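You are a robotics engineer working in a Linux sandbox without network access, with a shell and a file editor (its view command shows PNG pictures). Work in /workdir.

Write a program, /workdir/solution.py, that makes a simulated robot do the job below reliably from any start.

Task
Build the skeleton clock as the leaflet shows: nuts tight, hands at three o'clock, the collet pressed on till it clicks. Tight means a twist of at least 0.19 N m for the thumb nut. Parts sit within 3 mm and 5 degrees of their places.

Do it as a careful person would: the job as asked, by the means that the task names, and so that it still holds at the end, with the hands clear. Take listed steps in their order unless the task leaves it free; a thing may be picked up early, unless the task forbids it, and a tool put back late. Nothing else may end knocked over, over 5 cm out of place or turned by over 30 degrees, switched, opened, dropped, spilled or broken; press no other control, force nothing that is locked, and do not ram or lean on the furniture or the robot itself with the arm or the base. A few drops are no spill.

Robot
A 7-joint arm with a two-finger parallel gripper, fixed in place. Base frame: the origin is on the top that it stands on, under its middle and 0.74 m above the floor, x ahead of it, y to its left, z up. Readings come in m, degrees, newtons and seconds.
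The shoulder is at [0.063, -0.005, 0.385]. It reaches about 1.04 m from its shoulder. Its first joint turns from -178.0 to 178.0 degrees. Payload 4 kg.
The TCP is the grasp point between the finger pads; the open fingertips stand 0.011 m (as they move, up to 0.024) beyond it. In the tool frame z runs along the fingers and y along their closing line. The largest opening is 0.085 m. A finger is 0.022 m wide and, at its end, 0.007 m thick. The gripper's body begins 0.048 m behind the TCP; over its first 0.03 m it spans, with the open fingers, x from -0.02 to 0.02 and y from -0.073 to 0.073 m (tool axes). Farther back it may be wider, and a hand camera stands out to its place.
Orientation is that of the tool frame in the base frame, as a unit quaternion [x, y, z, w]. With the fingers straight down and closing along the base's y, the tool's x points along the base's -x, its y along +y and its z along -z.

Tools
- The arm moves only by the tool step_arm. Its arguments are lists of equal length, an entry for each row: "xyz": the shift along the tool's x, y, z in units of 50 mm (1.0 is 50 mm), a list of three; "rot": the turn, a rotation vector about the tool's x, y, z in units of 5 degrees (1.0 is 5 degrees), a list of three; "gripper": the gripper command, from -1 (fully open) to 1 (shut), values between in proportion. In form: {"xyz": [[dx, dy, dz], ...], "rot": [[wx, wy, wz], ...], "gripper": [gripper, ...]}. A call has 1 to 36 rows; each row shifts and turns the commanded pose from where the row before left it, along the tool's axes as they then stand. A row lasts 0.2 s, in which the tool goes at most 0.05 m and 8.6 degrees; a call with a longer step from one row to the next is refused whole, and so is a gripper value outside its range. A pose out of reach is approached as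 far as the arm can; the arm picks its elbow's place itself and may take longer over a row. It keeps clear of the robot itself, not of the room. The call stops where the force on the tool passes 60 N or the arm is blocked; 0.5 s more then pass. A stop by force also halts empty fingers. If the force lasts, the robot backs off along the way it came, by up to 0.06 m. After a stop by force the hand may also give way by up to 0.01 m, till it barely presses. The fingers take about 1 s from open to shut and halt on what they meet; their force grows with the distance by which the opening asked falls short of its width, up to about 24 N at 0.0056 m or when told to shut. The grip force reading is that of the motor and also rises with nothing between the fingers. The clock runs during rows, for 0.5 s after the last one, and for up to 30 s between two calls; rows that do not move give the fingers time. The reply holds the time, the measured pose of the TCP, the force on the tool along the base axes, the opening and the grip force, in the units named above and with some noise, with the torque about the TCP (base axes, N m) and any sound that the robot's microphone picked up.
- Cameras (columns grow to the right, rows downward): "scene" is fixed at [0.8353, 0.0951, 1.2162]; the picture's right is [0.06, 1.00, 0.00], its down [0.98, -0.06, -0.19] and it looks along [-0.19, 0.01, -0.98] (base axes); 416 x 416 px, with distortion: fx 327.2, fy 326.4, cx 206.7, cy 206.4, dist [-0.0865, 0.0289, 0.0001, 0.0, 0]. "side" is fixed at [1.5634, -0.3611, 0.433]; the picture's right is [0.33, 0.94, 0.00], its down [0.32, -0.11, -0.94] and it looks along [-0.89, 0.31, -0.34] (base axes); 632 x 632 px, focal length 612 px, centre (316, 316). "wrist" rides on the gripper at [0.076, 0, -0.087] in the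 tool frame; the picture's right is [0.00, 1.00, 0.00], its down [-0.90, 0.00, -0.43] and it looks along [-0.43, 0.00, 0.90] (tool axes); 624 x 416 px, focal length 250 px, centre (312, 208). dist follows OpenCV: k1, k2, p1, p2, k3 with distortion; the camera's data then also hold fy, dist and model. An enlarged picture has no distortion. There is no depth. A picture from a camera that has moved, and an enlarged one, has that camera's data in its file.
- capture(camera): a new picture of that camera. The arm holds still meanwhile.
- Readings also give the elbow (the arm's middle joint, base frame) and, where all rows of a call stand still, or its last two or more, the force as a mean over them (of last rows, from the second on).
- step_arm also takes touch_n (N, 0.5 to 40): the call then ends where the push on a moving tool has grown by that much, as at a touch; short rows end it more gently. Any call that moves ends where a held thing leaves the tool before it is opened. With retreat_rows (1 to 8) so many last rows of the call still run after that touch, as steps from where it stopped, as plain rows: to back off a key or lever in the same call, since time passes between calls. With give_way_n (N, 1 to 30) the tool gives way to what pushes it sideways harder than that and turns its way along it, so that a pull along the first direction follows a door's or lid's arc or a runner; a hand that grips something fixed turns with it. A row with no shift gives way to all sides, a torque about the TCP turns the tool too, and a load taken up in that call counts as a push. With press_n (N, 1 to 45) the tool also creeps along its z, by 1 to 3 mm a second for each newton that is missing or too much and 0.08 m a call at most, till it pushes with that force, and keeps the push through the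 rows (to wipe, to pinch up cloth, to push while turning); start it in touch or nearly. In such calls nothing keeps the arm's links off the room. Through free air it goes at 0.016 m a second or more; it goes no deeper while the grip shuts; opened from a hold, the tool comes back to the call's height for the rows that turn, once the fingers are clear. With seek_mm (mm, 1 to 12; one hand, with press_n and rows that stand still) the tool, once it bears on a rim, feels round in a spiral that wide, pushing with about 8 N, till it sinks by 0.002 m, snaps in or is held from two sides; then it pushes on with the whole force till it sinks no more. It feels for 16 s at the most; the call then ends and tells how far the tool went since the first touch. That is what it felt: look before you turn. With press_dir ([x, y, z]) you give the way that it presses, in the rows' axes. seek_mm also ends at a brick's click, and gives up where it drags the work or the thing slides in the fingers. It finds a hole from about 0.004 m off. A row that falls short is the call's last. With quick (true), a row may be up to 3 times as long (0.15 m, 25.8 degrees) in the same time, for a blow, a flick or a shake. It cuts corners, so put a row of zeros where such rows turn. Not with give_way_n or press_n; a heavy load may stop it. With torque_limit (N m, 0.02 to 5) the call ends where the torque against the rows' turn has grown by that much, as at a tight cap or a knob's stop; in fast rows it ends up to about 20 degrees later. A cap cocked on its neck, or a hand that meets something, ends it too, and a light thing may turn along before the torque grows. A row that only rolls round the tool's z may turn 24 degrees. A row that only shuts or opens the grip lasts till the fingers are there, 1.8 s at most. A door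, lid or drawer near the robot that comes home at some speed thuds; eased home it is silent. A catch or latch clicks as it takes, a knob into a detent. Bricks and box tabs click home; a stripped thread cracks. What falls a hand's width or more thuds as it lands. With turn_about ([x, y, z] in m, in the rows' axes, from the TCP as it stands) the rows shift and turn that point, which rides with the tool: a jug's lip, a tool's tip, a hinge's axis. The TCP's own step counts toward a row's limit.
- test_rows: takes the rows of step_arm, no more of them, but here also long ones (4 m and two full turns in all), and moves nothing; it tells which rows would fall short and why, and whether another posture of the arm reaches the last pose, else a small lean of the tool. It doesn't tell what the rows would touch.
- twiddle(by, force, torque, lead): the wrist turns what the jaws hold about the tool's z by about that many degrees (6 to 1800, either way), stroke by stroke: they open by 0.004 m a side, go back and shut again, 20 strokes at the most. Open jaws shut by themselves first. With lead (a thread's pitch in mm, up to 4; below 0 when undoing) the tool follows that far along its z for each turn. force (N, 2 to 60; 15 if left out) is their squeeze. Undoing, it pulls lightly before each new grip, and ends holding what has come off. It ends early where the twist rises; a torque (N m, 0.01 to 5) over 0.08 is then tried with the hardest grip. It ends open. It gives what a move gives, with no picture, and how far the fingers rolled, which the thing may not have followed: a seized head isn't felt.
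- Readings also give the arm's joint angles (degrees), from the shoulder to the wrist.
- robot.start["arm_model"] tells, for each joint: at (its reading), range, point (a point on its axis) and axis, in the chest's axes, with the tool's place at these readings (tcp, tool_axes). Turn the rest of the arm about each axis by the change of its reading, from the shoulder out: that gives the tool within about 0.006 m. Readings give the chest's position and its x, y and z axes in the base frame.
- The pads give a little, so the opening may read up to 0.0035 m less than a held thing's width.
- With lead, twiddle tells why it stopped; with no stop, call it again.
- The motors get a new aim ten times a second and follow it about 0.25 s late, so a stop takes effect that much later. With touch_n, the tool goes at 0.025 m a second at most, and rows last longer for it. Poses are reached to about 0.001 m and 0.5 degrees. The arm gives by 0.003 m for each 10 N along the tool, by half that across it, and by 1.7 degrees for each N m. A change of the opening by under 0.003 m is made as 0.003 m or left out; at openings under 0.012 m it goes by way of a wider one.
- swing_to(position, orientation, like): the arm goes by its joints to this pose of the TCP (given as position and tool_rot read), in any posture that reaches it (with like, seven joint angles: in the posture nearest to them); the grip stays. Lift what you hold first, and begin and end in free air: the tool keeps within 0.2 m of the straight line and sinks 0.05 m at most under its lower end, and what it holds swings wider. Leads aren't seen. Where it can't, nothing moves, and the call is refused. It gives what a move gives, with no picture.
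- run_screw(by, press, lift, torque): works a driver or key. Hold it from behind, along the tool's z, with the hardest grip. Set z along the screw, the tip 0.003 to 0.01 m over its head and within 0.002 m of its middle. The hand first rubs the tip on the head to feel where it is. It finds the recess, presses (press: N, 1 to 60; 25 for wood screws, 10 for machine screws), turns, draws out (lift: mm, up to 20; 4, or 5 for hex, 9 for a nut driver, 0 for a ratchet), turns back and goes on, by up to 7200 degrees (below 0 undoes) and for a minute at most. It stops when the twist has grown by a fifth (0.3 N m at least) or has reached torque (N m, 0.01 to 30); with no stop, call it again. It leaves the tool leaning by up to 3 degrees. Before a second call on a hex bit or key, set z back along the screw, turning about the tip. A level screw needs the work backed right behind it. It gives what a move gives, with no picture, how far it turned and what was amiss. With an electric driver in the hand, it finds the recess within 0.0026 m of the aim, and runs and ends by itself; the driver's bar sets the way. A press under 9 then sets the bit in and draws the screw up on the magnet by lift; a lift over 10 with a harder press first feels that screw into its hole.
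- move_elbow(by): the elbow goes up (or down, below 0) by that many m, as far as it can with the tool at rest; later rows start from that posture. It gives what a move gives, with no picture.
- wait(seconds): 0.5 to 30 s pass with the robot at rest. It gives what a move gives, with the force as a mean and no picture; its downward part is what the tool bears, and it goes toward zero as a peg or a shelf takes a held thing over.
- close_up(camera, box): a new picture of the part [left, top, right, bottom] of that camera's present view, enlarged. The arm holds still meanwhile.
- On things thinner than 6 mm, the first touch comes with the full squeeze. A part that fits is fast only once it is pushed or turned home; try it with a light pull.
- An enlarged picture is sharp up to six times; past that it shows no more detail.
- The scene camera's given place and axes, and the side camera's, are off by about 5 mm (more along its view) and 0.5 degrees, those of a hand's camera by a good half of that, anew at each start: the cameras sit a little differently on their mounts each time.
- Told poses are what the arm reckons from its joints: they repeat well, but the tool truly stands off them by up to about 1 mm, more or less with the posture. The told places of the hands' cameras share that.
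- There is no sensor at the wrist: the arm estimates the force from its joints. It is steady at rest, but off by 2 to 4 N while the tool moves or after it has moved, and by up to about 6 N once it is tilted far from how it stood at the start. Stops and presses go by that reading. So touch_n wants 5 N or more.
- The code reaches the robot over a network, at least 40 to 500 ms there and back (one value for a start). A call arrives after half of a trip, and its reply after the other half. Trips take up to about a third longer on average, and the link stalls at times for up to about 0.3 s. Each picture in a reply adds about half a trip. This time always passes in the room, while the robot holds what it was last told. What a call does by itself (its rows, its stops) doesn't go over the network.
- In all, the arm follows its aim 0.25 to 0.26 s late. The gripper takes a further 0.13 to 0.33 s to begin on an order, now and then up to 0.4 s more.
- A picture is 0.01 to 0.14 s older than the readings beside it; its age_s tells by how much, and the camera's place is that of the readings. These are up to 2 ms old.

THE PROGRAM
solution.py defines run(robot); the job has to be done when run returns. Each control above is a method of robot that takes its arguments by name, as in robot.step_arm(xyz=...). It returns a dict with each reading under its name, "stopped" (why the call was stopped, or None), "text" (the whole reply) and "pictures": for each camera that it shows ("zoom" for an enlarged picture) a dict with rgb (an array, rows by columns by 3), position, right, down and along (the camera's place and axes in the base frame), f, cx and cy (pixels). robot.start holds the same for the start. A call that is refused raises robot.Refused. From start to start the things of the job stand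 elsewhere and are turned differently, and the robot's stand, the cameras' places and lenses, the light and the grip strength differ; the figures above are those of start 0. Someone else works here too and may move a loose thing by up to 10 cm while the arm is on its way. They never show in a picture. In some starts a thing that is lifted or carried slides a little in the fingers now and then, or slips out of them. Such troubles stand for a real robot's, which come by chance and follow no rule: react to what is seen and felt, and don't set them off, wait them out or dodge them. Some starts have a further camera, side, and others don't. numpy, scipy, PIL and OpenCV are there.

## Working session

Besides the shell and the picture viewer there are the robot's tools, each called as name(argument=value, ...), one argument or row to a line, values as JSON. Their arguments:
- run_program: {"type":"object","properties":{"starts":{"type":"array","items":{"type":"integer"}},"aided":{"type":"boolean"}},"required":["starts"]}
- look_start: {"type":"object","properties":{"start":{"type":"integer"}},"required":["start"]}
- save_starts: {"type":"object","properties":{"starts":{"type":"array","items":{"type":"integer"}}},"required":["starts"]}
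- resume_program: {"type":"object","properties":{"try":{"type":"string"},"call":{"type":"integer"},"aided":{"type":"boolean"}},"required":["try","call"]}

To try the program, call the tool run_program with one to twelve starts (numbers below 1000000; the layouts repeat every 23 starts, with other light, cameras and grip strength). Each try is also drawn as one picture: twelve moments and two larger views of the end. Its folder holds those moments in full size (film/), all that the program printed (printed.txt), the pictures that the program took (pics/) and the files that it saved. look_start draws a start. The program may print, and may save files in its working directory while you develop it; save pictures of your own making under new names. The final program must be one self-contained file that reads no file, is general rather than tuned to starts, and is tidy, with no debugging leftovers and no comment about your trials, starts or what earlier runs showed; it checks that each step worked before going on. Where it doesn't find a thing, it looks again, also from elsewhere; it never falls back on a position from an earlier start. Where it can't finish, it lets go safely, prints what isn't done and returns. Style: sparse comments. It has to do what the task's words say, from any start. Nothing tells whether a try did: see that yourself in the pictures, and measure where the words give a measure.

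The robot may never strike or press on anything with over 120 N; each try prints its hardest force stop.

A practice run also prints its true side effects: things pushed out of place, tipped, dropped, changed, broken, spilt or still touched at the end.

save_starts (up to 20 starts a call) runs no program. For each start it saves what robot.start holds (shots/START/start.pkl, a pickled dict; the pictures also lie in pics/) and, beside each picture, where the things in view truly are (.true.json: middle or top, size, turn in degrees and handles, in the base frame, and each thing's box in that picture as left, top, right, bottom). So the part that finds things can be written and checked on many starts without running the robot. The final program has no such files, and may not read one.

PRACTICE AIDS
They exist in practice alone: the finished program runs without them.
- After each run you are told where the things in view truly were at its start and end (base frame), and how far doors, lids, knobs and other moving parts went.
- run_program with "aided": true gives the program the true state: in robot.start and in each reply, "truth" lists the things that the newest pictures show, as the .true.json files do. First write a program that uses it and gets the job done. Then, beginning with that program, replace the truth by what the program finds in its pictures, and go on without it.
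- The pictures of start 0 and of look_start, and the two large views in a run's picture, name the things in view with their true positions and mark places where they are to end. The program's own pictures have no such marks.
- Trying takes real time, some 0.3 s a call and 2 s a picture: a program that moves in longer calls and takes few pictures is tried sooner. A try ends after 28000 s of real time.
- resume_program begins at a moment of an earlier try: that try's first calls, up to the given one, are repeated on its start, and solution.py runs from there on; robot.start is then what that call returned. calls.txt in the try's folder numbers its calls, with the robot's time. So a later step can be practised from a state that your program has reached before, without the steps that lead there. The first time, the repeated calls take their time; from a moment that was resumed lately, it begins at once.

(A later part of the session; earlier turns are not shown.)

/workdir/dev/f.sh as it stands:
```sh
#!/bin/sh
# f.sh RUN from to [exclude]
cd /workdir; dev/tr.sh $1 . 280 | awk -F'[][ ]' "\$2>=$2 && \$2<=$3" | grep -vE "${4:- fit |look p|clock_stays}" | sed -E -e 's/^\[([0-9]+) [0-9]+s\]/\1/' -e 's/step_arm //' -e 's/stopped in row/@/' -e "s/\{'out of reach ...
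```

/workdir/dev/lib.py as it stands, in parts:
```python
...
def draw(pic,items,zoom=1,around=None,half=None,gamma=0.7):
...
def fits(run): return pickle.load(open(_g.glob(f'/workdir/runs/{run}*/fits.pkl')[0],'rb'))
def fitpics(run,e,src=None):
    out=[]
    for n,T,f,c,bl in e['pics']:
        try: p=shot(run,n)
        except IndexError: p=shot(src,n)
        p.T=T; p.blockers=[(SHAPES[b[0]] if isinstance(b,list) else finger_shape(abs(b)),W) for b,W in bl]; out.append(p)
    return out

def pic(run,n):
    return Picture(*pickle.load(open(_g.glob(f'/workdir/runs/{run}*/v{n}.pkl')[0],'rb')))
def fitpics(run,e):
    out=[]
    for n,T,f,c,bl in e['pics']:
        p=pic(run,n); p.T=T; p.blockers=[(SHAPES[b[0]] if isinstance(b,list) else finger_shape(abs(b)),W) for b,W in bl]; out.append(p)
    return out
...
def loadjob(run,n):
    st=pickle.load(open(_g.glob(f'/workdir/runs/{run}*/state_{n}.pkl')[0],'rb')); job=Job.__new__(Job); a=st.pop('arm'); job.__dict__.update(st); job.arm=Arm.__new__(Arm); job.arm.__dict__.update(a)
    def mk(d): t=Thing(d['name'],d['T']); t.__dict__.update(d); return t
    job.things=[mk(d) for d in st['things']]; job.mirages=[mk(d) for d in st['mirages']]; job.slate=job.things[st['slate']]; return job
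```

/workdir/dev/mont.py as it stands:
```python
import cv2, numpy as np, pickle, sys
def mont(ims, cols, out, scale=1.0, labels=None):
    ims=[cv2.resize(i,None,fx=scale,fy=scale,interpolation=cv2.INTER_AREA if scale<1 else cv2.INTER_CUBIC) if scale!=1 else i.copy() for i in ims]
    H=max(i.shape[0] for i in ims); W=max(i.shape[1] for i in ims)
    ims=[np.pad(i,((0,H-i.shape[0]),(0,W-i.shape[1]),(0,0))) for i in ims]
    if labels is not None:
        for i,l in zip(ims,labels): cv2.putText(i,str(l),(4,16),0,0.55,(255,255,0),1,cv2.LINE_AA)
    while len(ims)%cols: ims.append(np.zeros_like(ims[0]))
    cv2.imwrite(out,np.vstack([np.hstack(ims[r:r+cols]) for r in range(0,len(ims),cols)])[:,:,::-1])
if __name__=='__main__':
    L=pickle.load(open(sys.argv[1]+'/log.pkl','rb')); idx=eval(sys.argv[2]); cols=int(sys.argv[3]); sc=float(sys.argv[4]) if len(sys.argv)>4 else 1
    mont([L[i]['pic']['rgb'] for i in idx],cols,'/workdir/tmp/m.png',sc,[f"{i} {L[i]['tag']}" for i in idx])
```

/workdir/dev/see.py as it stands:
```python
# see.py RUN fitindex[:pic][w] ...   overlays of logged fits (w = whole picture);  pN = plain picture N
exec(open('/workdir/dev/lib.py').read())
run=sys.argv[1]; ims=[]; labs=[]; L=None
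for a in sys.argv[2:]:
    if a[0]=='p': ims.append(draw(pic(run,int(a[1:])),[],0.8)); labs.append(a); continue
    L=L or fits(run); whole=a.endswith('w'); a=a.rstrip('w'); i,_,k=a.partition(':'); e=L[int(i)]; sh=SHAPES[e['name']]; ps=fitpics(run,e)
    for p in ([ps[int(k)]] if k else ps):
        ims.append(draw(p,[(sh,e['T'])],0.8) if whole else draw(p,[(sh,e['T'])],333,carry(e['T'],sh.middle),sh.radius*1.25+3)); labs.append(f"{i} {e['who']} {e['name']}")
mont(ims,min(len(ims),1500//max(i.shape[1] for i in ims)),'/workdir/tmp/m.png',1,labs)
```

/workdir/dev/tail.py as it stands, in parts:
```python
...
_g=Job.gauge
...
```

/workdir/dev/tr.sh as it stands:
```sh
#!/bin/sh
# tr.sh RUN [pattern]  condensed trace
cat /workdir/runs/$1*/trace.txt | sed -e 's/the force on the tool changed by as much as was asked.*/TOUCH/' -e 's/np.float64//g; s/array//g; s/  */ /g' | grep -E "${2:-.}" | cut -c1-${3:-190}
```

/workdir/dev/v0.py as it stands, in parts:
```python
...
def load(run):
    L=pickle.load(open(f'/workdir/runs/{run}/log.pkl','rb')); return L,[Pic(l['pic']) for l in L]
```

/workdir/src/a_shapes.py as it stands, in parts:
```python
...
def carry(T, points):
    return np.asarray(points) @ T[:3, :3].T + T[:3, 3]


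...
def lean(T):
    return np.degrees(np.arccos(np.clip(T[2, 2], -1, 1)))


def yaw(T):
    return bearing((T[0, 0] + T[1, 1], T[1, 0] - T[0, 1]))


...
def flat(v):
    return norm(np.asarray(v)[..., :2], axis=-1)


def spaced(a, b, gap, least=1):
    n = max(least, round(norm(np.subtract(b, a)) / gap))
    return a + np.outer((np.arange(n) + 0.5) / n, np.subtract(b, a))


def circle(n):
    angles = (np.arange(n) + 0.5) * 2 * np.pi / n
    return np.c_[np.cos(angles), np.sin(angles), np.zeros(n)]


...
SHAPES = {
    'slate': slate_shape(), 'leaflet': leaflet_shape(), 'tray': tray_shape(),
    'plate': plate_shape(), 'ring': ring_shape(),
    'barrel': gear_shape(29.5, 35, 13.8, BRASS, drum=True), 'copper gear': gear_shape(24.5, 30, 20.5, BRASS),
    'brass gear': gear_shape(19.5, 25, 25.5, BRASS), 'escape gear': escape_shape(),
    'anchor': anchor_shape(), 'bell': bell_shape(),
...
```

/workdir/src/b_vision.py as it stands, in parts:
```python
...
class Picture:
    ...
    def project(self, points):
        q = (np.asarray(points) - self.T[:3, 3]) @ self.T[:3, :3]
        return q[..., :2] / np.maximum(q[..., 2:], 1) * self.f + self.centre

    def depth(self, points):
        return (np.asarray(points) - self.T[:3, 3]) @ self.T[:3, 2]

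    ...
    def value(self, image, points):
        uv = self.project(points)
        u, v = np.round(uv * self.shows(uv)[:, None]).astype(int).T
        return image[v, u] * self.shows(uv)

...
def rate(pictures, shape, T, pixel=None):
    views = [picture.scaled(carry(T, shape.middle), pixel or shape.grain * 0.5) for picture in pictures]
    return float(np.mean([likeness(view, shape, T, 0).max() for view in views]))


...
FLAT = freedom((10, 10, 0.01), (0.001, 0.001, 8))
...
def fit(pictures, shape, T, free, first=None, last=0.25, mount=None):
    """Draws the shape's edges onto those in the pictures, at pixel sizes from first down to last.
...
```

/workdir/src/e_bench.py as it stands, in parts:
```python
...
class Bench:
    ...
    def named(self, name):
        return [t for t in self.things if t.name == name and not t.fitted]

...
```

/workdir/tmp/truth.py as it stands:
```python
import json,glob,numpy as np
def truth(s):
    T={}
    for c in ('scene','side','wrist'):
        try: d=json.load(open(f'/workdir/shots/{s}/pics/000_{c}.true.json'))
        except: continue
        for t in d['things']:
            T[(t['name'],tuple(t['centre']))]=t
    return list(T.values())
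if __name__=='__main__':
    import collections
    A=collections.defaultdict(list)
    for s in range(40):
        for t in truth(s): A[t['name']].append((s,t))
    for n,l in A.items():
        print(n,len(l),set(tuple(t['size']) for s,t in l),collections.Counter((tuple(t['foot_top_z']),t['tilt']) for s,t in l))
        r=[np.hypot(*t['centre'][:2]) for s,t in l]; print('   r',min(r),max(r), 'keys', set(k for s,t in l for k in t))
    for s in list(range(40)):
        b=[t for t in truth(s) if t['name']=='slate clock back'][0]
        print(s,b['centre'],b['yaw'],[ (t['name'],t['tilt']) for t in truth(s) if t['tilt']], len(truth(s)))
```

View /workdir/tmp/m.png

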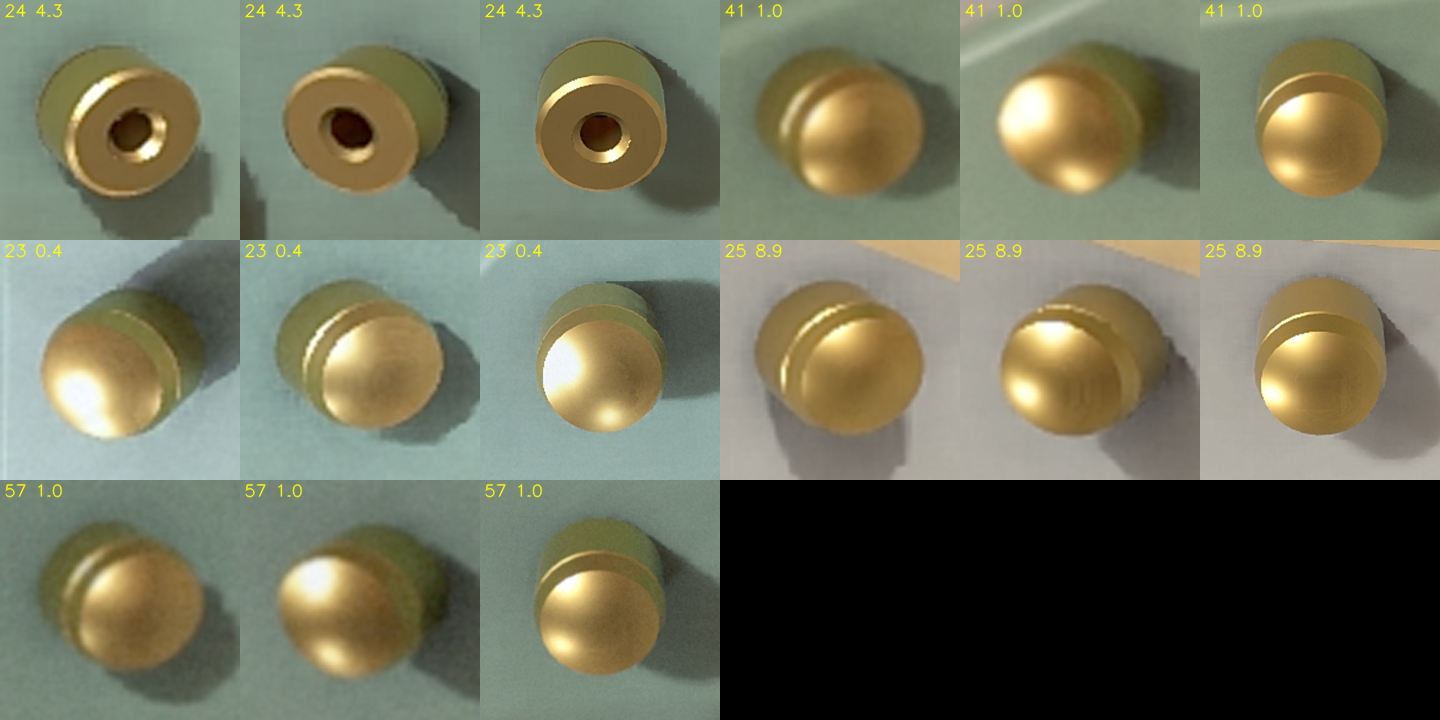

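```bash
cd /workdir; dev/f.sh 027_start36 82 162 'fit |look p|clock_stays' 190
```

```text
82 confirm pillar OK [-0.4 -0.3 0. ] yaw -44.9 lean 0.2
82 STEP pillar cpu 109
83 17 [ 192.6 -165.5 115. ] F [0.6 0.6 0.7] w 59.8 [-43 36 4 137 5 22 13] 
85 15 [298.7 -51.3 107.2] F [ 0.7 -1.3 0.9] w 59.8 [-24 38 -2 134 -20 22 -16] 
86 identified 4s pillar [204. -70.6 7.6] lean 90 0.93 2
86 grasp 4.8s cost 27.8 [-29.9 202.3 28.9 -14.1 -35. -0. ] -> [-70.2 357. 43.5 -62.9 55. -0. ] hold at [ 6. 0. -3.] ASIDE
87 12 [ 251.8 -115.2 62. ] F [ 0.4 -0.8 0.7] w 36.0 [-36 55 1 115 -7 45 0] 
88 grasp 4.5s cost 27.3 [-29.9 202.2 28.7 -14.1 -35. -0. ] -> [-70.2 357. 43.5 -62.9 55. -0. ] hold at [ 6. -0. -3.] ASIDE
89 3 [ 243.8 -108.7 46.5] F [ 1. -1.9 2. ] w 22.7 [-36 57 1 116 -7 41 0] 
90 3 [ 244. -108.8 46.7] F [ 0.8 -1.9 2. ] w 22.7 [-36 57 1 116 -7 41 0] 
91 6 T [235.5 -99.9 29.2] F [ 0.1 -1.9 1. ] w 22.7 [-36 60 0 118 -8 37 0] 
92 3 [ 234.9 -100.2 29.3] F [ 0.5 -1.7 0.7] w 22.7 [-36 60 0 118 -8 37 0] 
93 1 [ 234.9 -100.2 29.3] F [ 0.6 -1.7 0.7] w 14.7 [-36 60 0 118 -8 37 0] 
94 3 [234.5 -99.7 50.9] F [-0.4 -1.4 0.2] w 14.7 [-36 56 1 119 -8 40 0] 
95 36 [ 181.5 -333.6 79. ] F [1.6 0.3 3.5] w 14.7 [ 16 87 60 126 -51 19 -66] 
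96 gauged pillar [0.2 0.2 0.1] [0.2 1.3 0.7] 0.97 
97 3 [ 181. -334.6 69.9] F [2.3 0.9 2.8] w 14.7 [ 15 87 59 126 -51 19 -66] 
98 16 T [ 180.4 -335.1 44.9] F [ 1.3 -0.1 4.9] w 14.7 [ 14 90 56 124 -53 18 -67] @ 9: TOUCH
99 10 T [ 181. -334.1 44.9] F [2. 0.9 4.4] w 14.7 [ 14 90 56 124 -53 18 -67] @ 3: TOUCH
99 release at [-470. 59.2 1. ]
100 1 [ 181.4 -334.6 45. ] F [2.3 1.1 3.7] w 22.7 [ 14 90 56 124 -53 18 -67] 
101 6 [ 204.2 -310.9 69.2] F [1.7 0. 3.1] w 23.1 [ 21 89 61 124 -49 26 -70] 
101 STEP pillar cpu 123
102 move_elbow 0 {'by': 0.2} [ 204.2 -310.7 68.8] F [1.4 1.2 3.3] w 22.7 [ -5 67 22 123 59 32 -175] OOR 'row 1'}
103 17 [ 242.7 -310.7 132.9] F [0.3 0.3 0.9] w 59.8 [ -19 49 62 124 117 -48 -131] 
104 identified 0s pillar [ 167.1 -351.1 0.6] lean 0 0.97 1
104 grasp 0.6s cost 0.6 [-73. 367. 47.3 -15. 0. -0. ] -> [ -7.6 583.9 62.4 -5.6 0. -0. ] hold at [ -0. 0. -14.] 
105 move_elbow 0 {'by': 0.2} [ 242.8 -311.1 133. ] F [ 1.5 -0.5 1.6] w 59.8 [ -49 35 14 123 160 -25 -174] OOR 'row 1'}
106 17 [ 406.3 -411.6 380.4] F [-0.1 0.3 0.5] w 36.0 [ -19 44 67 68 141 -92 -152] 
107 move_elbow 0 {'by': 0.2} [ 405.8 -411.4 381.5] F [-1.3 1.1 -0.2] w 36.0 [ -34 34 30 67 164 -82 -168] OOR 'row 1'}
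108 swing_to 0 {'position': [0.4071053092307313, -0.41366399928424813, 0.38], 'like': [-49.99999999999999, 35, 0, 60, 0, 85, 0], 'orientation': [0.9063077870366499, -0.42261826174069944, -2.
109 20 [ 165. -350.8 99.6] F [0.9 2.1 1.1] w 36.0 [-72 40 3 122 -5 18 -9] 
110 grasp 0.5s cost 0.6 [-73.1 366.7 45.6 -15. 0. -0. ] -> [ -7.6 583.9 62.4 -5.7 0. -0. ] hold at [ 0. 0. -14.] 
111 4 [ 165.4 -350.5 78.1] F [-0.9 1. 0.7] w 23.1 [-72 43 2 122 -6 15 -9] 
112 3 [ 165.4 -350.6 78.2] F [-0.7 0.9 0.7] w 23.1 [-72 43 2 122 -6 15 -9] 
113 3 [ 166.2 -349.9 77.9] F [-0.6 1.3 0.7] w 23.1 [-72 43 2 122 -6 15 -9] 
114 8 T [ 165.9 -349.7 45.4] F [-0.2 1.6 1. ] w 22.7 [-72 48 1 122 -6 10 -9] 
115 1 [ 166.4 -349.5 45.6] F [-0.1 1.6 0.5] w 14.7 [-72 48 2 122 -6 10 -9] 
116 3 [ 166.5 -349.5 67.4] F [ 0.6 0.3 -0.1] w 14.7 [-71 45 2 122 -6 13 -9] 
117 26 [ 281.1 -350.9 175.7] F [ 0. -0.8 0.3] w 0.0 [-57 33 0 111 0 36 -13] @ 8: the held thing left the tool; the commanded pose is now the measured one {'heard': 'thud', 'stopped in row 8'
117 SOUND thud
117 SETBACK the pillar slipped out
117 STEP pillar cpu 125
118 9 [ 200.8 -383.1 141.5] F [0.4 0.8 0.9] w 59.8 [-72 37 -3 114 4 30 9] 
119 SETBACK the pillar is not where it was
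120 7 [ 201.6 -383.7 190.2] F [-0.1 1.2 1.2] w 59.8 [-72 31 -4 111 3 38 9] 
121 discover 4s fallen pillar:0.54/66@239,-366 
122 8 [ 170.8 -406.3 125.9] F [0.1 0.7 1.4] w 59.8 [-76 40 -1 111 2 29 10] 
124 10 [ 310.4 -317.2 108. ] F [0.8 1.1 1.1] w 59.8 [-51 41 1 115 -1 24 -11] 
125 SETBACK the pillar is not where it was
126 18 [ 198.2 -196.2 450.9] F [0. 0.6 0.5] w 59.8 [-29 -11 20 108 4 83 -6] 
135 overview p135
135 discover 0s MISSING ['pillar']
135 discover 1s fallen MISSING ['pillar']
136 18 [ 347.6 -333.8 131.9] F [0.9 0.3 0.4] w 59.8 [-38 41 18 108 -20 35 7] 
138 11 [ 176.3 -405.9 113. ] F [0.1 1.2 2.2] w 59.8 [-65 42 14 111 -19 29 29] 
139 identified 4s pillar [ 237.7 -364.6 7.2] lean 90 0.67 2
139 grasp 8.3s cost 15.7 [-63. 428.4 24.4 -72.4 0. -0. ] -> [-64.8 500. 25.1 0. 0. 0.2] hold at [ 0. 0. -4.5] ASIDE
140 18 [ 254.5 -380.2 61.8] F [-1.3 0.6 1.2] w 67.9 [-44 51 28 112 -47 29 -29] 
141 grasp 7.8s cost 14.2 [-63. 428.2 24.3 -72.4 0. -0. ] -> [-64.8 500. 25.1 0. -0. 0.1] hold at [-0. 0. -4.5] ASIDE
142 3 [ 254.7 -380.8 42.2] F [-0.7 1.7 1.4] w 54.9 [-46 53 25 111 -49 27 -28] 
143 3 [ 254.5 -380. 42.8] F [-0.6 1. 1.2] w 54.9 [-46 53 25 111 -49 27 -28] 
144 5 T [ 254.2 -381.9 28.9] F [-1.2 0.6 1.6] w 54.9 [-47 55 24 110 -50 26 -27] @ 5: TOUCH
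145 1 [ 254.7 -380.1 43. ] F [-0.2 0.1 0.6] w 54.9 [-46 53 26 111 -49 27 -28] 
145 SETBACK the fingers met something beside the pillar
145 STEP pillar cpu 158
146 13 [ 169.4 -360.8 115.2] F [-0.1 0.7 1.8] w 59.8 [-59 39 20 120 -30 25 9] 
148 10 [ 327. -360.5 107. ] F [-0.5 1.6 1.4] w 59.8 [-38 45 24 107 -31 34 -13] 
149 identified 4s pillar [ 271.4 -398.8 7.3] lean 90 0.59 2
149 SETBACK no way to take the pillar
149 STEP pillar cpu 177
150 6 [ 339.5 -369.8 115.1] F [-1.1 1.6 0.8] w 59.8 [-37 46 25 104 -30 37 -14] 
152 10 [ 170.5 -361.3 108. ] F [ 0.6 -0.3 0.8] w 59.8 [-60 40 19 120 -30 24 9] 
153 identified 4s pillar [ 271.3 -398.6 6.7] lean 90 0.61 2
153 grasp 8.4s cost 15.1 [-63. 428.2 23.9 -72.5 0. -0. ] -> [-64.8 500. 25. -0. 0. -0. ] hold at [ 0. 0. -4.5] ASIDE
154 13 [ 254. -380.7 60.9] F [-0.3 0.9 0.9] w 67.9 [-44 51 27 111 -47 29 -30] 
155 SETBACK the views of the pillar disagree
155 STEP pillar cpu 189
156 13 [ 170.8 -361.3 116. ] F [0.2 1.5 1.2] w 59.8 [-59 39 20 120 -30 25 9] 
158 11 [ 348.5 -378.1 111.1] F [-0.1 -0.6 2.3] w 59.8 [-36 47 26 101 -31 39 -13] 
159 identified 4s pillar [ 271.3 -398.8 7.2] lean 90 0.62 2
159 grasp 8.5s cost 14.6 [-63. 428.4 24.3 -72.4 0. -0. ] -> [-64.8 500. 25. 0. 0. 0.1] hold at [-0. 0. -4.5] ASIDE
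160 16 [ 254.2 -380.7 61.3] F [-0.3 -0.3 1.9] w 67.9 [-44 51 29 112 -48 30 -28] 
161 SETBACK the views of the pillar disagree
162 22 [ 209.1 -293.3 380. ] F [0.4 0.6 0.6] w 67.9 [-27 5 40 108 -3 69 5] 
162 END cpu 203 mem 378
```

```bash
cd /workdir; dev/f.sh 027_start36 138 161 'XXX' 200 | grep 'fit triang' | tail -8 | cut -c1-150; python3 dev/see.py 027_start36 p119 p138 p155; ls runs/027_start36 | head -30 | tr '\n' ' '; tail -c 1500 runs/027_start36/printed.txt
```

```text
159 fit triangulate nut #667 [ 260.4 -393.7 2.8] yaw -3.7 lean 63.1 moved [ 1.2 -1.2 1.5] 3.8 score 0.50 0.28
159 fit triangulate pillar #668 [ 269.4 -401.1 12.2] yaw 5.2 lean 98.8 moved [-0. -0.5 -1.1] 1.4 score 0.48 0.41
159 fit triangulate pillar #669 [ 271.3 -398.8 7.2] yaw -5.6 lean 90.1 moved [-0.2 -0.3 0.2] 4.0 score 0.47 0.78
159 fit triangulate pillar #670 [ 235.5 -370.4 18.1] yaw -4.7 lean 109.9 moved [-0. 0. -0.3] 0.1 score 0.51 0.31
159 fit triangulate pillar #671 [ 239.4 -364.3 4.3] yaw 9.9 lean 81.7 moved [-0. -0.2 -0.3] 0.8 score 0.42 0.45
159 fit triangulate pillar #672 [ 268.6 -342.4 20.7] yaw 7.5 lean 107.3 moved [-1.3 2. 0.1] 5.8 score 0.33 0.22
159 fit triangulate pillar #673 [ 238.8 -372. 0.6] yaw -1.0 lean 66.0 moved [ 1.1 -0.1 1.6] 2.8 score 0.35 0.21
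161 fit triangulate pillar #674 [ 271.3 -398.8 7.4] yaw -5.6 lean 89.9 moved [-0.1 -0. -0.1] 0.2 score 0.46 0.77 0.51
calls.txt clock.txt film film.png fits.pkl pics printed.txt solution.py state_101.pkl state_117.pkl state_145.pkl state_149.pkl state_155.pkl state_42.pkl state_62.pkl state_82.pkl trace.txt v104.pkl v11.pkl v110.pkl v119.pkl v121.pkl v123.pkl v125.pkl v13.pkl v135.pkl v137.pkl v139.pkl v141.pkl v147.pkl Not done: pillar, barrel, copper gear, brass gear, escape gear, anchor, plate, bell, ring, hour hand, minute hand, colletTraceback (most recent call last):
  File "/workdir/dev/see.py", line 5, in <module>
    if a[0]=='p': ims.append(draw(pic(run,int(a[1:])),[],0.8)); labs.append(a); continue
                                  ~~~^^^^^^^^^^^^^^^^
  File "<string>", line 45, in pic
IndexError: list index out of range
```

View /workdir/tmp/m.png

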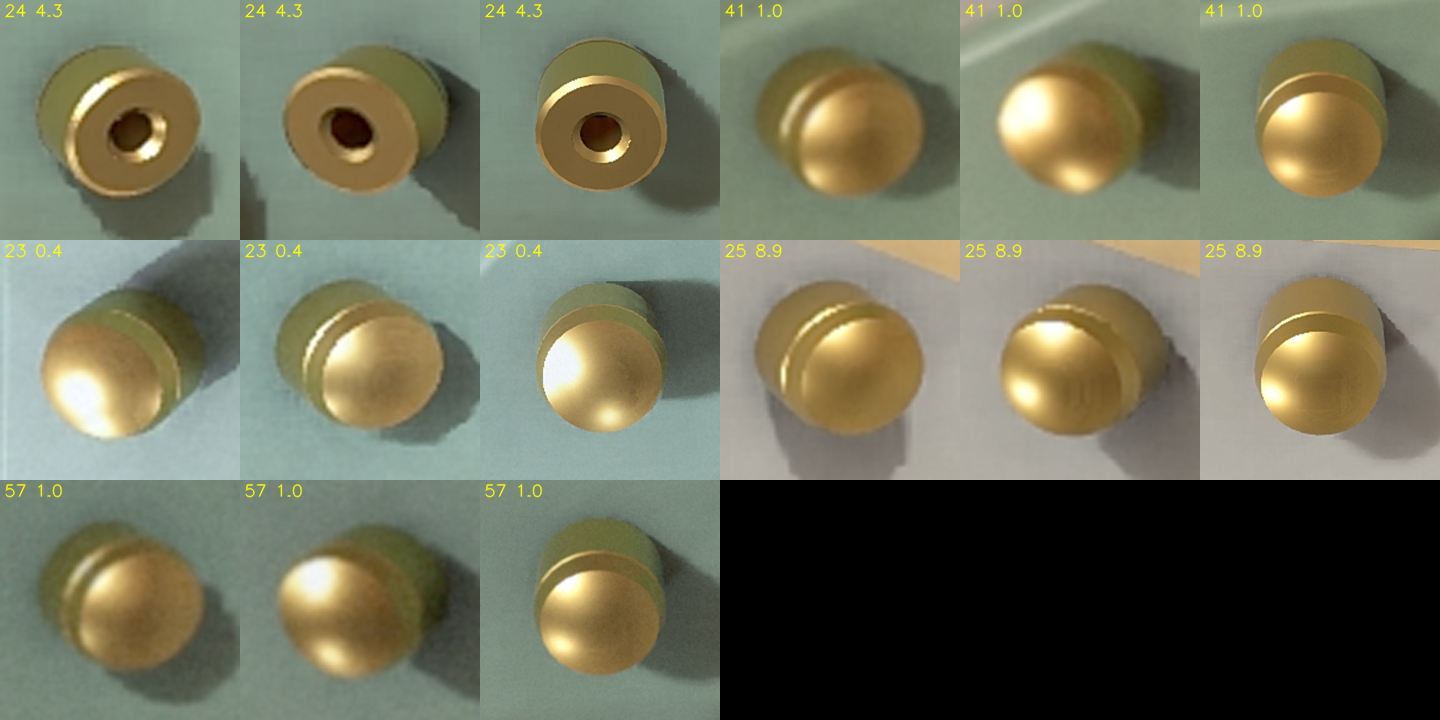

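```bash
cd /workdir; python3 dev/see.py 027_start36 p119 p139 674
```

```text
(no output)
```

View /workdir/tmp/m.png

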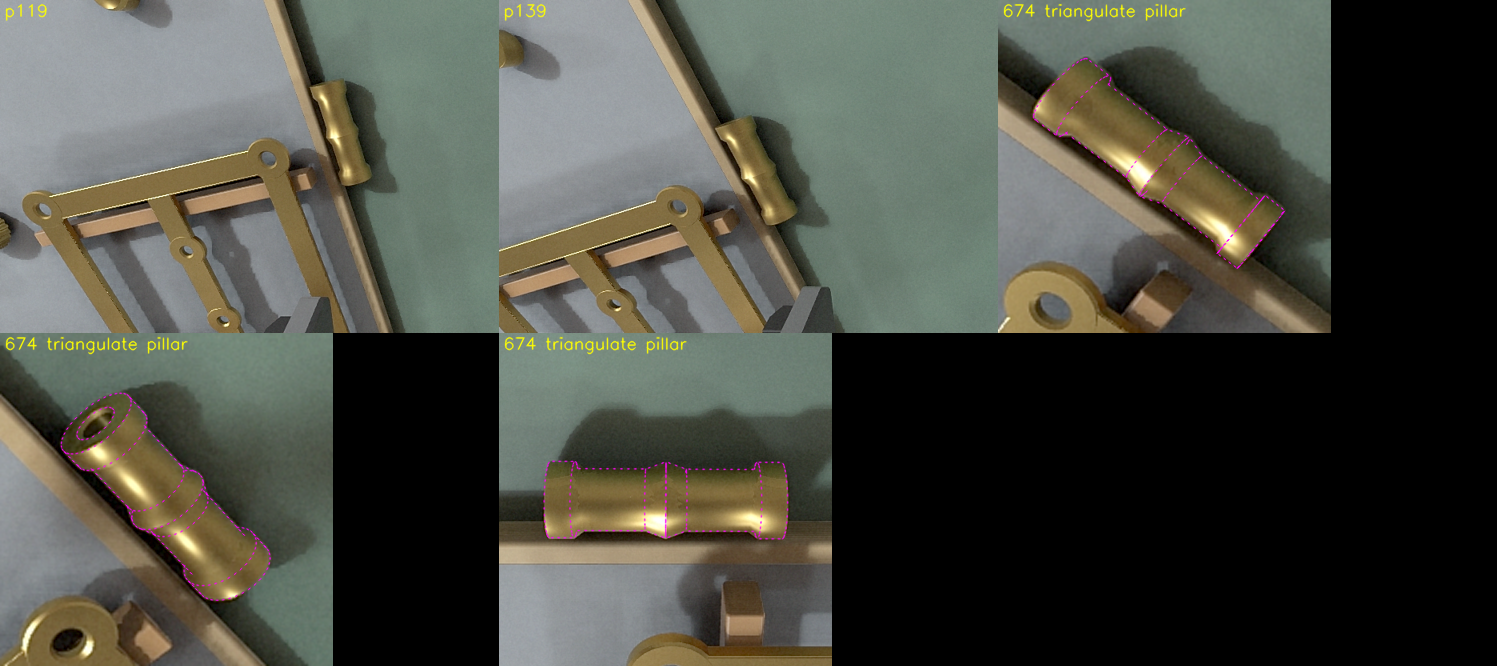

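```bash
cd /workdir; dev/tr.sh 027_start38 'discover|identified|SETBACK|STEP|overview' 330 | awk -F'[][ ]' '$2<=245' | cut -c1-330 | head -50; dev/f.sh 027_start38 110 122 'XXX' 200 | grep 'fit triang' | grep collet | awk 'NR%6==1' | cut -c1-150
```

```text
[0 0s] STEP pillar cpu 1
[10 6s] overview p10
[10 6s] discover 14s leaflet:1.27 slate:1.04 
[10 6s] discover 3s tray:1.09 tray:1.03 
[10 6s] discover 17s ring:1.24 plate:1.04 
[10 6s] discover 18s minute hand:1.05 hour hand:1.04 barrel:0.95 copper gear:0.96 nut:1.10 anchor:0.93 nut:1.04 nut:1.04 nut:1.04 pillar:0.93 pillar:0.90 brass gear:0.89 collet:1.04 pillar:0.85 MISSING ['pillar']
[10 6s] discover 26s fallen bell:0.66/136@220,-269 escape gear:0.41@621,147 MISSING ['pillar']
[32 89s] overview p32
[32 89s] discover 0s MISSING ['pillar']
[32 89s] discover 2s fallen MISSING ['pillar']
[34 104s] identified 1s pillar [421.9 -43.4 9. ] lean 0 0.92 1
[54 144s] STEP pillar cpu 105
[56 147s] identified 0s pillar [379.2 11.6 9. ] lean 0 0.86 1
[73 183s] STEP pillar cpu 108
[75 188s] identified 0s pillar [ 462.3 -253.8 9. ] lean 0 0.97 1
[95 227s] STEP pillar cpu 112
[105 236s] overview p105
[105 236s] discover 0s MISSING ['pillar']
[105 236s] discover 2s fallen MISSING ['pillar']
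[107 252s] SETBACK the pillar is not where it was
[109 258s] SETBACK the pillar is not where it was
[113 270s] SETBACK that is the collet
[117 279s] SETBACK that is the collet
[121 290s] SETBACK that is the collet
[125 300s] SETBACK that is the collet
[129 313s] SETBACK that is the collet
[133 324s] SETBACK that is the collet
[137 335s] SETBACK that is the collet
[141 345s] SETBACK that is the collet
[145 354s] SETBACK that is the collet
[149 362s] SETBACK that is the collet
[153 371s] SETBACK that is the collet
[157 380s] SETBACK that is the collet
[161 391s] SETBACK that is the collet
[165 400s] SETBACK that is the collet
[169 411s] SETBACK the pillar is not where it was
[173 421s] SETBACK the pillar is not where it was
[177 431s] SETBACK that is the collet
[181 440s] SETBACK that is the collet
[185 449s] SETBACK that is the collet
[189 458s] SETBACK that is the collet
[193 470s] SETBACK that is the nut
[195 476s] SETBACK that is the nut
[199 487s] SETBACK that is the collet
[203 497s] SETBACK that is the collet
[207 507s] SETBACK the pillar is not where it was
[217 513s] overview p217
[217 513s] discover 0s MISSING ['pillar']
[217 513s] discover 2s fallen MISSING ['pillar']
[219 529s] SETBACK the pillar is not where it was
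113 fit triangulate collet #417 [299.2 -81.4 0.4] yaw -0.2 lean 7.0 moved [ 1.6 -0.5 2.5] 7.0 score 1.17 0.37
121 fit triangulate collet #461 [ 309.2 -105.2 22. ] yaw -14.0 lean 107.9 moved [ 0.2 0.2 -0.7] 1.1 score 0.83 0.74
```

```bash
cd /workdir; cat > tmp/c2.py <<'E'
exec(open('/workdir/dev/lib.py').read())
job=loadjob('027_start38',95)
for t in job.things: print(t.name,t.T[:3,3],'%.0f'%lean(t.T),t.doubt,t.fitted)
print(np.array(job.hints))
p=pic('027_start38',105); im=draw(p,[(t.shape,t.T) for t in job.things if not t.fitted],1.0)
for h in job.hints: cv2.circle(im,tuple(int(x) for x in p.project(h)),15,(255,0,0),1)
cv2.imwrite('/workdir/tmp/m.png',im[:,:,::-1]); print(im.shape)
E
python3 tmp/c2.py
```

```text
leaflet [406.5  142.84   0.  ] 0 5.0 False
slate [610.89  11.18  -1.28] 0 0.0 False
tray [795.58 220.02   0.  ] 0 5.0 False
tray [ 402.9  -174.33    0.  ] 0 1.0 False
ring [782.82 317.03   9.  ] 0 5.0 False
plate [ 331.97 -187.38   21.  ] 0 1.0 False
minute hand [942.28 226.25   9.  ] 0 5.0 False
hour hand [956.56 122.8    0.  ] 0 5.0 False
barrel [662.37 234.25   9.  ] 0 5.0 False
copper gear [728.92 167.11   9.  ] 0 5.0 False
nut [ 671.19 -147.44    0.  ] 0 5.0 False
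anchor [844.41 197.31   9.  ] 0 5.0 False
nut [ 537.07 -200.21    9.  ] 0 5.0 False
nut [ 501.71 -122.83    9.  ] 0 5.0 False
nut [ 475.65 -155.66    9.  ] 0 5.0 False
pillar [506.83  33.91  14.91] 0 0.3 True
pillar [626.42 -86.76  14.32] 0 0.3 True
brass gear [785.07  96.85   9.  ] 0 5.0 False
collet [343.35 -62.78   9.  ] 0 5.0 False
pillar [588.58 116.29  14.94] 0 0.3 True
bell [ 231.34 -269.67   24.74] 137 5.0 False
escape gear [635.5  149.44   0.  ] 0 5.0 False
peg [422.   -43.32   8.2 ] 0 0.5 False
peg [378.92  11.21   8.17] 0 0.5 False
peg [ 461.97 -254.32    7.35] 0 0.5 False
[[ 501.02 -326.59    7.  ]
 [ 744.27   94.8     7.  ]
 [ 201.44 -159.37    7.  ]
 [ 318.53 -115.42    7.  ]
 [ 812.54  192.32    7.  ]
 [ 333.24  -84.31    7.  ]]
(1186, 1185, 3)
```

View /workdir/tmp/m.png

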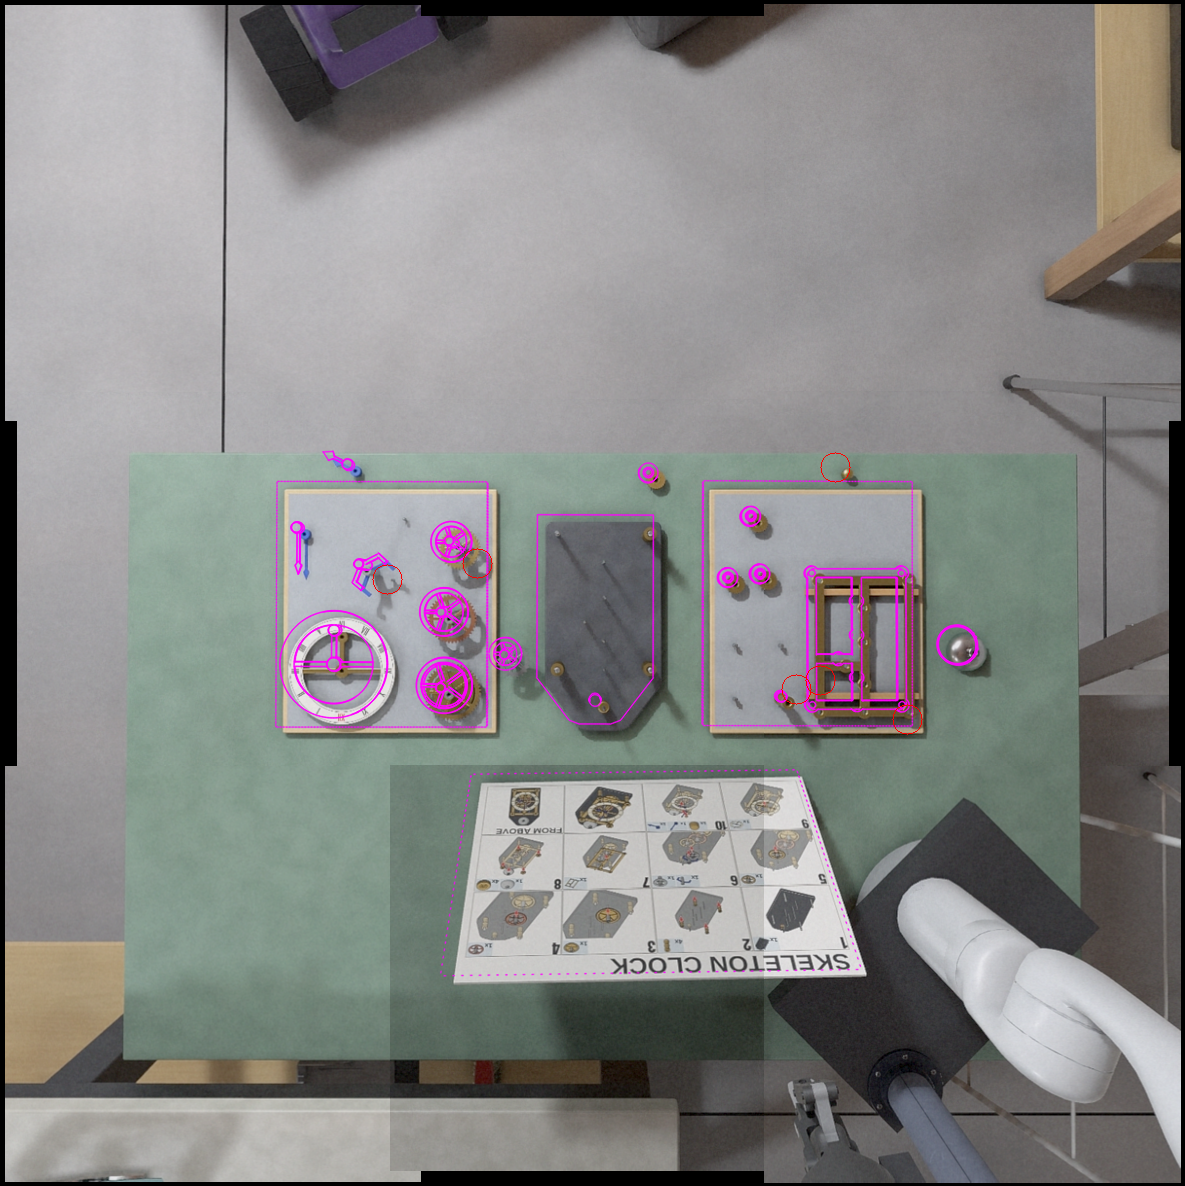

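```bash
cd /workdir; dev/f.sh 027_start38 110 125 'XXX' 200 | grep -E 'upright_near|SETBACK|^[0-9]+ [0-9]+ ' | cut -c1-130;  dev/f.sh 027_start38 218 232 'XXX' 200 | grep -E 'upright_near|SETBACK|identif|^[0-9]+ [0-9]+ ' | cut -c1-130
```

```text
110 19 [340.3 -32.9 142. ] F [-0.2 0.1 1. ] w 60.0 [ -6 28 2 137 -3 15 -14] 
111 fit upright_near pillar #411 [294.6 -99.4 9. ] yaw 0.0 lean 0.0 moved [-0.1 0.5 -0. ] 0.0 score 0.18
111 fit upright_near nut #412 [ 328.1 -145.4 9. ] yaw 0.0 lean 0.0 moved [0.5 0.1 0. ] 0.0 score 0.26
111 fit upright_near collet #413 [304.3 -80.5 9. ] yaw 0.0 lean 0.0 moved [-0.7 0.7 -0. ] 0.0 score 1.15
112 10 [ 264.2 -157.4 155.4] F [ 0.6 0. -0.4] w 60.0 [-40 25 -3 140 5 16 14] 
113 SETBACK that is the collet
114 12 [ 496.1 -241.2 132.1] F [-2. -0.8 2.2] w 60.0 [-33 45 -6 95 6 40 17] 
115 fit upright_near pillar #419 [ 512.7 -314.4 -0. ] yaw -0.0 lean 0.0 moved [-0.8 -0. -0. ] 0.0 score 0.30
115 fit upright_near nut #420 [ 498.9 -331.7 -0. ] yaw -0.0 lean 0.0 moved [-0.6 -0.1 -0. ] 0.0 score 0.47
115 fit upright_near collet #421 [ 498.9 -331.5 -0. ] yaw -0.0 lean 0.0 moved [-0.9 -0.2 -0. ] 0.0 score 1.16
116 10 [ 473.7 -414.7 106.1] F [ 0.3 -0.4 0. ] w 60.0 [-48 56 -6 75 7 50 33] 
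117 SETBACK that is the collet
118 14 [ 260.4 -157.7 136.2] F [-0.6 -2.6 1.7] w 60.0 [-40 28 -1 142 4 10 16] 
119 fit upright_near pillar #429 [312.3 -96.8 4. ] yaw 0.0 lean 0.0 moved [-0.9 1.1 -0. ] 0.0 score 0.27
119 fit upright_near nut #430 [286.8 -85. 4. ] yaw 0.0 lean 0.0 moved [-1. 1.7 0. ] 0.0 score 0.08
119 fit upright_near collet #431 [290.6 -94.8 4. ] yaw -0.0 lean 0.0 moved [-0.6 -0.4 0. ] 0.0 score 0.73
120 14 [348.1 -33. 113.1] F [-0.5 -0.4 1. ] w 60.0 [ -2 34 7 136 -22 10 -24] 
121 SETBACK that is the collet
122 14 [ 537.2 -256.7 131.1] F [-0.2 -1.5 0.3] w 60.0 [-23 49 9 86 -10 46 -1] 
123 fit upright_near pillar #473 [ 513.6 -326.2 -1.2] yaw -0.0 lean 0.0 moved [-1.5 0.6 0. ] 0.0 score 0.33
123 fit upright_near nut #474 [ 498.5 -332.1 -1.2] yaw -0.0 lean 0.0 moved [-0.1 -0.1 -0. ] 0.0 score 0.47
123 fit upright_near collet #475 [ 498.5 -332.1 -1.2] yaw -0.0 lean 0.0 moved [ 0. -0.2 0. ] 0.0 score 1.17
124 10 [ 435.2 -392.3 105.9] F [-0.6 -1.8 1.8] w 60.0 [-42 52 7 86 -8 43 16] 
125 SETBACK that is the collet
218 25 [570.2 146.9 141.1] F [-1.4 -1.2 0.7] w 60.0 [ 12 47 -6 87 6 46 -28] 
219 fit upright_near pillar #944 [611.3 212.1 9. ] yaw 0.0 lean 0.0 moved [-0.1 -0.3 0. ] 0.0 score 0.31
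219 fit upright_near nut #945 [604.8 230.3 9. ] yaw 0.0 lean 0.0 moved [1.3 0.1 0. ] 0.0 score 0.27
219 fit upright_near collet #946 [604.4 231.7 9. ] yaw -0.0 lean 0.0 moved [ 1.2 -0.8 -0. ] 0.0 score 0.12
219 SETBACK the pillar is not where it was
220 13 [453.4 -96.2 140.7] F [ 0.4 -1.6 0. ] w 60.0 [-16 36 -3 114 4 30 -15] 
221 fit upright_near pillar #960 [ 425.8 -205.5 9. ] yaw -0.0 lean 0.0 moved [-1.2 -0.5 -0. ] 0.0 score 0.39
221 fit upright_near nut #961 [ 424.9 -201.5 9. ] yaw 0.0 lean 0.0 moved [-1.4 1.9 -0. ] 0.0 score 0.22
221 fit upright_near collet #962 [ 425.6 -204. 9. ] yaw 0.0 lean 0.0 moved [-2. 1.9 0. ] 0.0 score 0.73
222 11 [ 345. -243.5 116.6] F [ 0. -1.1 1.9] w 60.0 [-44 38 -4 120 7 22 7] 
223 SETBACK the pillar is not where it was
224 8 [ 294.9 -161.1 141.4] F [-1.2 1.5 1.1] w 60.0 [-40 29 -6 136 12 15 6] 
225 fit upright_near pillar #1005 [353.8 -61.7 9. ] yaw 0.0 lean 0.0 moved [ 0.2 1.6 -0. ] 0.0 score 0.79
225 fit upright_near nut #1006 [355.5 -66. 9. ] yaw -0.0 lean 0.0 moved [ 0.6 -0.5 0. ] 0.0 score 0.30
225 fit upright_near collet #1007 [354.3 -64.8 9. ] yaw -0.0 lean 0.0 moved [-0.2 -0.4 0. ] 0.0 score 0.57
225 identified 0s pillar [353.8 -61.7 9. ] lean 0 0.79 1
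226 9 [353.1 -62.9 106.6] F [-0.3 0.5 0.6] w 36.1 [-16 36 -5 134 16 10 0] 
228 3 [353.4 -61. 87.3] F [-0.2 0.8 1.4] w 23.2 [-14 40 -3 134 16 6 -1] 
229 3 [354.2 -60.3 87.1] F [-0.5 0.4 1.5] w 23.2 [-14 40 -3 134 16 6 -1] 
230 8 T [353.9 -60.3 55. ] F [-0.8 -0.8 0.7] w 23.2 [-12 46 0 135 16 -1 -1] 
231 3 [354. -60.3 55.1] F [-0.7 -0.8 0.6] w 23.2 [-12 46 0 135 16 -1 -1] 
232 3 [354. -60.3 55.1] F [-0.8 -0.8 0.7] w 23.2 [-12 46 0 135 16 -1 -1] 
```

```bash
cd /workdir; cat > tmp/c3.py <<'E'
exec(open('/workdir/dev/lib.py').read())
sh=SHAPES['collet']; skin=sh.cloud[:,:3]; dome=skin[(skin[:,2]>11.3)&(flat(skin)<4.6)]; print(len(dome))
def hol(p,T):
    light=p.value(p.rgb[...,0],carry(T,dome)); m=np.median(light); return '%.2f/%.2f/%.2f'%(np.percentile(light,3)/m,np.percentile(light,8)/m,np.percentile(light,15)/m)
for run in ['027_start24','027_start38','027_start41','027_start23','027_start25','027_start57','027_start58','026_start47','025_start29','025_start33']:
    try: L=fits(run)
    except Exception: continue
    seen=0
    for i,e in enumerate(L):
        if e['name']=='collet' and e['who'] in('upright_near',) :
            ps=fitpics(run,e); r=rate(ps,sh,e['T'])
            if r>0.65 and seen<5: print(run[-2:],i,e['T'][:3,3].round(),'%.2f'%r,[hol(p,e['T']) for p in ps]); seen+=1
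    ns=sorted(int(f.split('_')[-1][:-4]) for f in _g.glob(f'runs/{run}/state_*.pkl')); job=loadjob(run,ns[0])
    ov=[int(l.split('p')[-1]) for l in open(f'runs/{run}/trace.txt') if 'overview p' in l][0]; p=pic(run,ov); p.T=job.drift@p.T
    for t in job.things:
        if t.name=='collet': T=fit([p],sh,t.T,FLAT,0.8); print('    overview',hol(p,T))
E
python3 tmp/c3.py
```

```text
54
24 275 [ 451. -216.    9.] 0.70 ['0.06/0.07/0.08']
24 295 [ 328. -125.    9.] 0.68 ['0.30/0.35/0.45']
24 313 [275. -41.   9.] 0.68 ['0.13/0.23/0.37']
24 740 [ 477. -358.    0.] 1.19 ['0.29/0.34/0.40']
24 825 [582.  91.   0.] 0.93 ['0.83/0.83/0.88']
    overview 0.24/0.48/0.62
38 264 [420. -18.   9.] 0.67 ['0.07/0.11/0.16']
38 282 [367. -10.   9.] 0.66 ['0.11/0.14/0.22']
38 299 [ 445. -272.    9.] 0.69 ['0.24/0.30/0.36']
38 413 [304. -80.   9.] 1.15 ['0.26/0.29/0.42']
38 421 [ 499. -331.   -0.] 1.16 ['0.84/0.86/0.88']
    overview 0.09/0.12/0.19
41 222 [ 541. -387.    0.] 1.17 ['0.83/0.86/0.86']
41 251 [231. -68.  -0.] 0.66 ['0.10/0.17/0.31']
41 268 [ 387. -358.    9.] 0.70 ['0.23/0.27/0.40']
41 489 [ 542. -387.    1.] 1.14 ['0.81/0.81/0.85']
    overview 0.38/0.41/0.45
23 204 [ 723. -132.    9.] 0.68 ['0.05/0.07/0.11']
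23 223 [ 638. -218.    9.] 0.70 ['0.22/0.28/0.49']
23 241 [ 562. -290.    9.] 0.67 ['0.20/0.29/0.32']
23 259 [ 570. -460.   -0.] 0.67 ['0.13/0.22/0.34']
23 458 [812. -32.   0.] 1.11 ['0.53/0.58/0.60']
    overview 0.88/0.88/0.90
25 206 [ 320. -195.    9.] 0.68 ['0.17/0.24/0.35']
25 808 [ 382. -420.    9.] 1.20 ['0.86/0.86/0.88']
    overview 0.87/0.89/0.92
57 271 [ 328. -238.    9.] 0.68 ['0.23/0.25/0.34']
57 289 [ 281. -109.    9.] 0.68 ['0.25/0.31/0.40']
57 355 [ 115. -343.    1.] 0.66 ['0.16/0.23/0.29']
57 547 [ 417. -427.   -0.] 1.15 ['0.79/0.80/0.80']
    overview 0.92/0.93/0.94
58 240 [ 336. -135.    9.] 0.67 ['0.26/0.29/0.36']
58 259 [ 283. -119.    9.] 0.68 ['0.27/0.29/0.37']
58 344 [ 127. -343.    0.] 0.66 ['0.07/0.14/0.29']
58 536 [ 363. -401.    0.] 1.21 ['0.82/0.86/0.88']
    overview 0.88/0.89/0.91
29 33 [ 289. -112.    9.] 0.67 ['0.12/0.21/0.32']
29 51 [254. -90.   9.] 0.67 ['0.09/0.16/0.25']
29 322 [ 377. -338.    9.] 1.07 ['0.86/0.88/0.88']
    overview 0.89/0.91/0.93
33 68 [ 341. -342.    9.] 0.69 ['0.26/0.28/0.32']
33 296 [ 367. -398.    9.] 1.19 ['0.85/0.86/0.87']
    overview 0.86/0.86/0.91
```

```bash
cd /workdir; cat > tmp/c4.py <<'E'
exec(open('/workdir/dev/lib.py').read())
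job=loadjob('027_start36',145)
trays=job.named('tray'); print([(t.T[:3,3],yaw(t.T),t.doubt) for t in trays])
ims=[]
for n in (119,139,141,147):
    p=pic('027_start36',n); p.T=p.T@job.arm.seating if 0 else p.T
    im=draw(p,[],1.15)
    for t in trays:
        for z,col in ((9,(255,0,255)),(0,(0,255,255))):
            c=carry(t.T,[(137,-160,z),(137,160,z),(-137,160,z),(-137,-160,z)])
            for a,b in zip(c,np.roll(c,1,0)):
                P=spaced(a,b,3); P=P[p.depth(P)>30]
                for q in p.project(P): cv2.circle(im,tuple(int(x) for x in (q+.5)*1.15-.5),1,col,-1)
    ims.append(im)
mont(ims,2,'/workdir/tmp/m.png',1,['a','b','c','d'])
E
python3 tmp/c4.py; grep 'refresh tray' runs/027_start36/trace.txt | tail -5 | cut -c1-150; python3 - <<'E'
import json,glob
f=sorted(glob.glob('/workdir/shots/13/*/*.true.json')+glob.glob('/workdir/shots/13/*.true.json'))[:1]; print(f)
for t in json.load(open(f[0])) if f else []: print(t if isinstance(t,str) else t.get('name'),end='; ')
E
```

```text
[(array([727.26, 148.09,   0.  ]), np.float64(44.749967141404156), 5.0), (array([ 333.92, -245.7 ,    0.  ]), np.float64(44.88131053583006), 1.0)]
[25 78s] fit refresh tray #235 [ 333.9 -245.7    0. ] yaw 44.9 lean 0.0 moved [ 0.5  1.  -0. ] 0.3 score 0.91
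['/workdir/shots/13/pics/000_scene.true.json']
time_s; things; 
```

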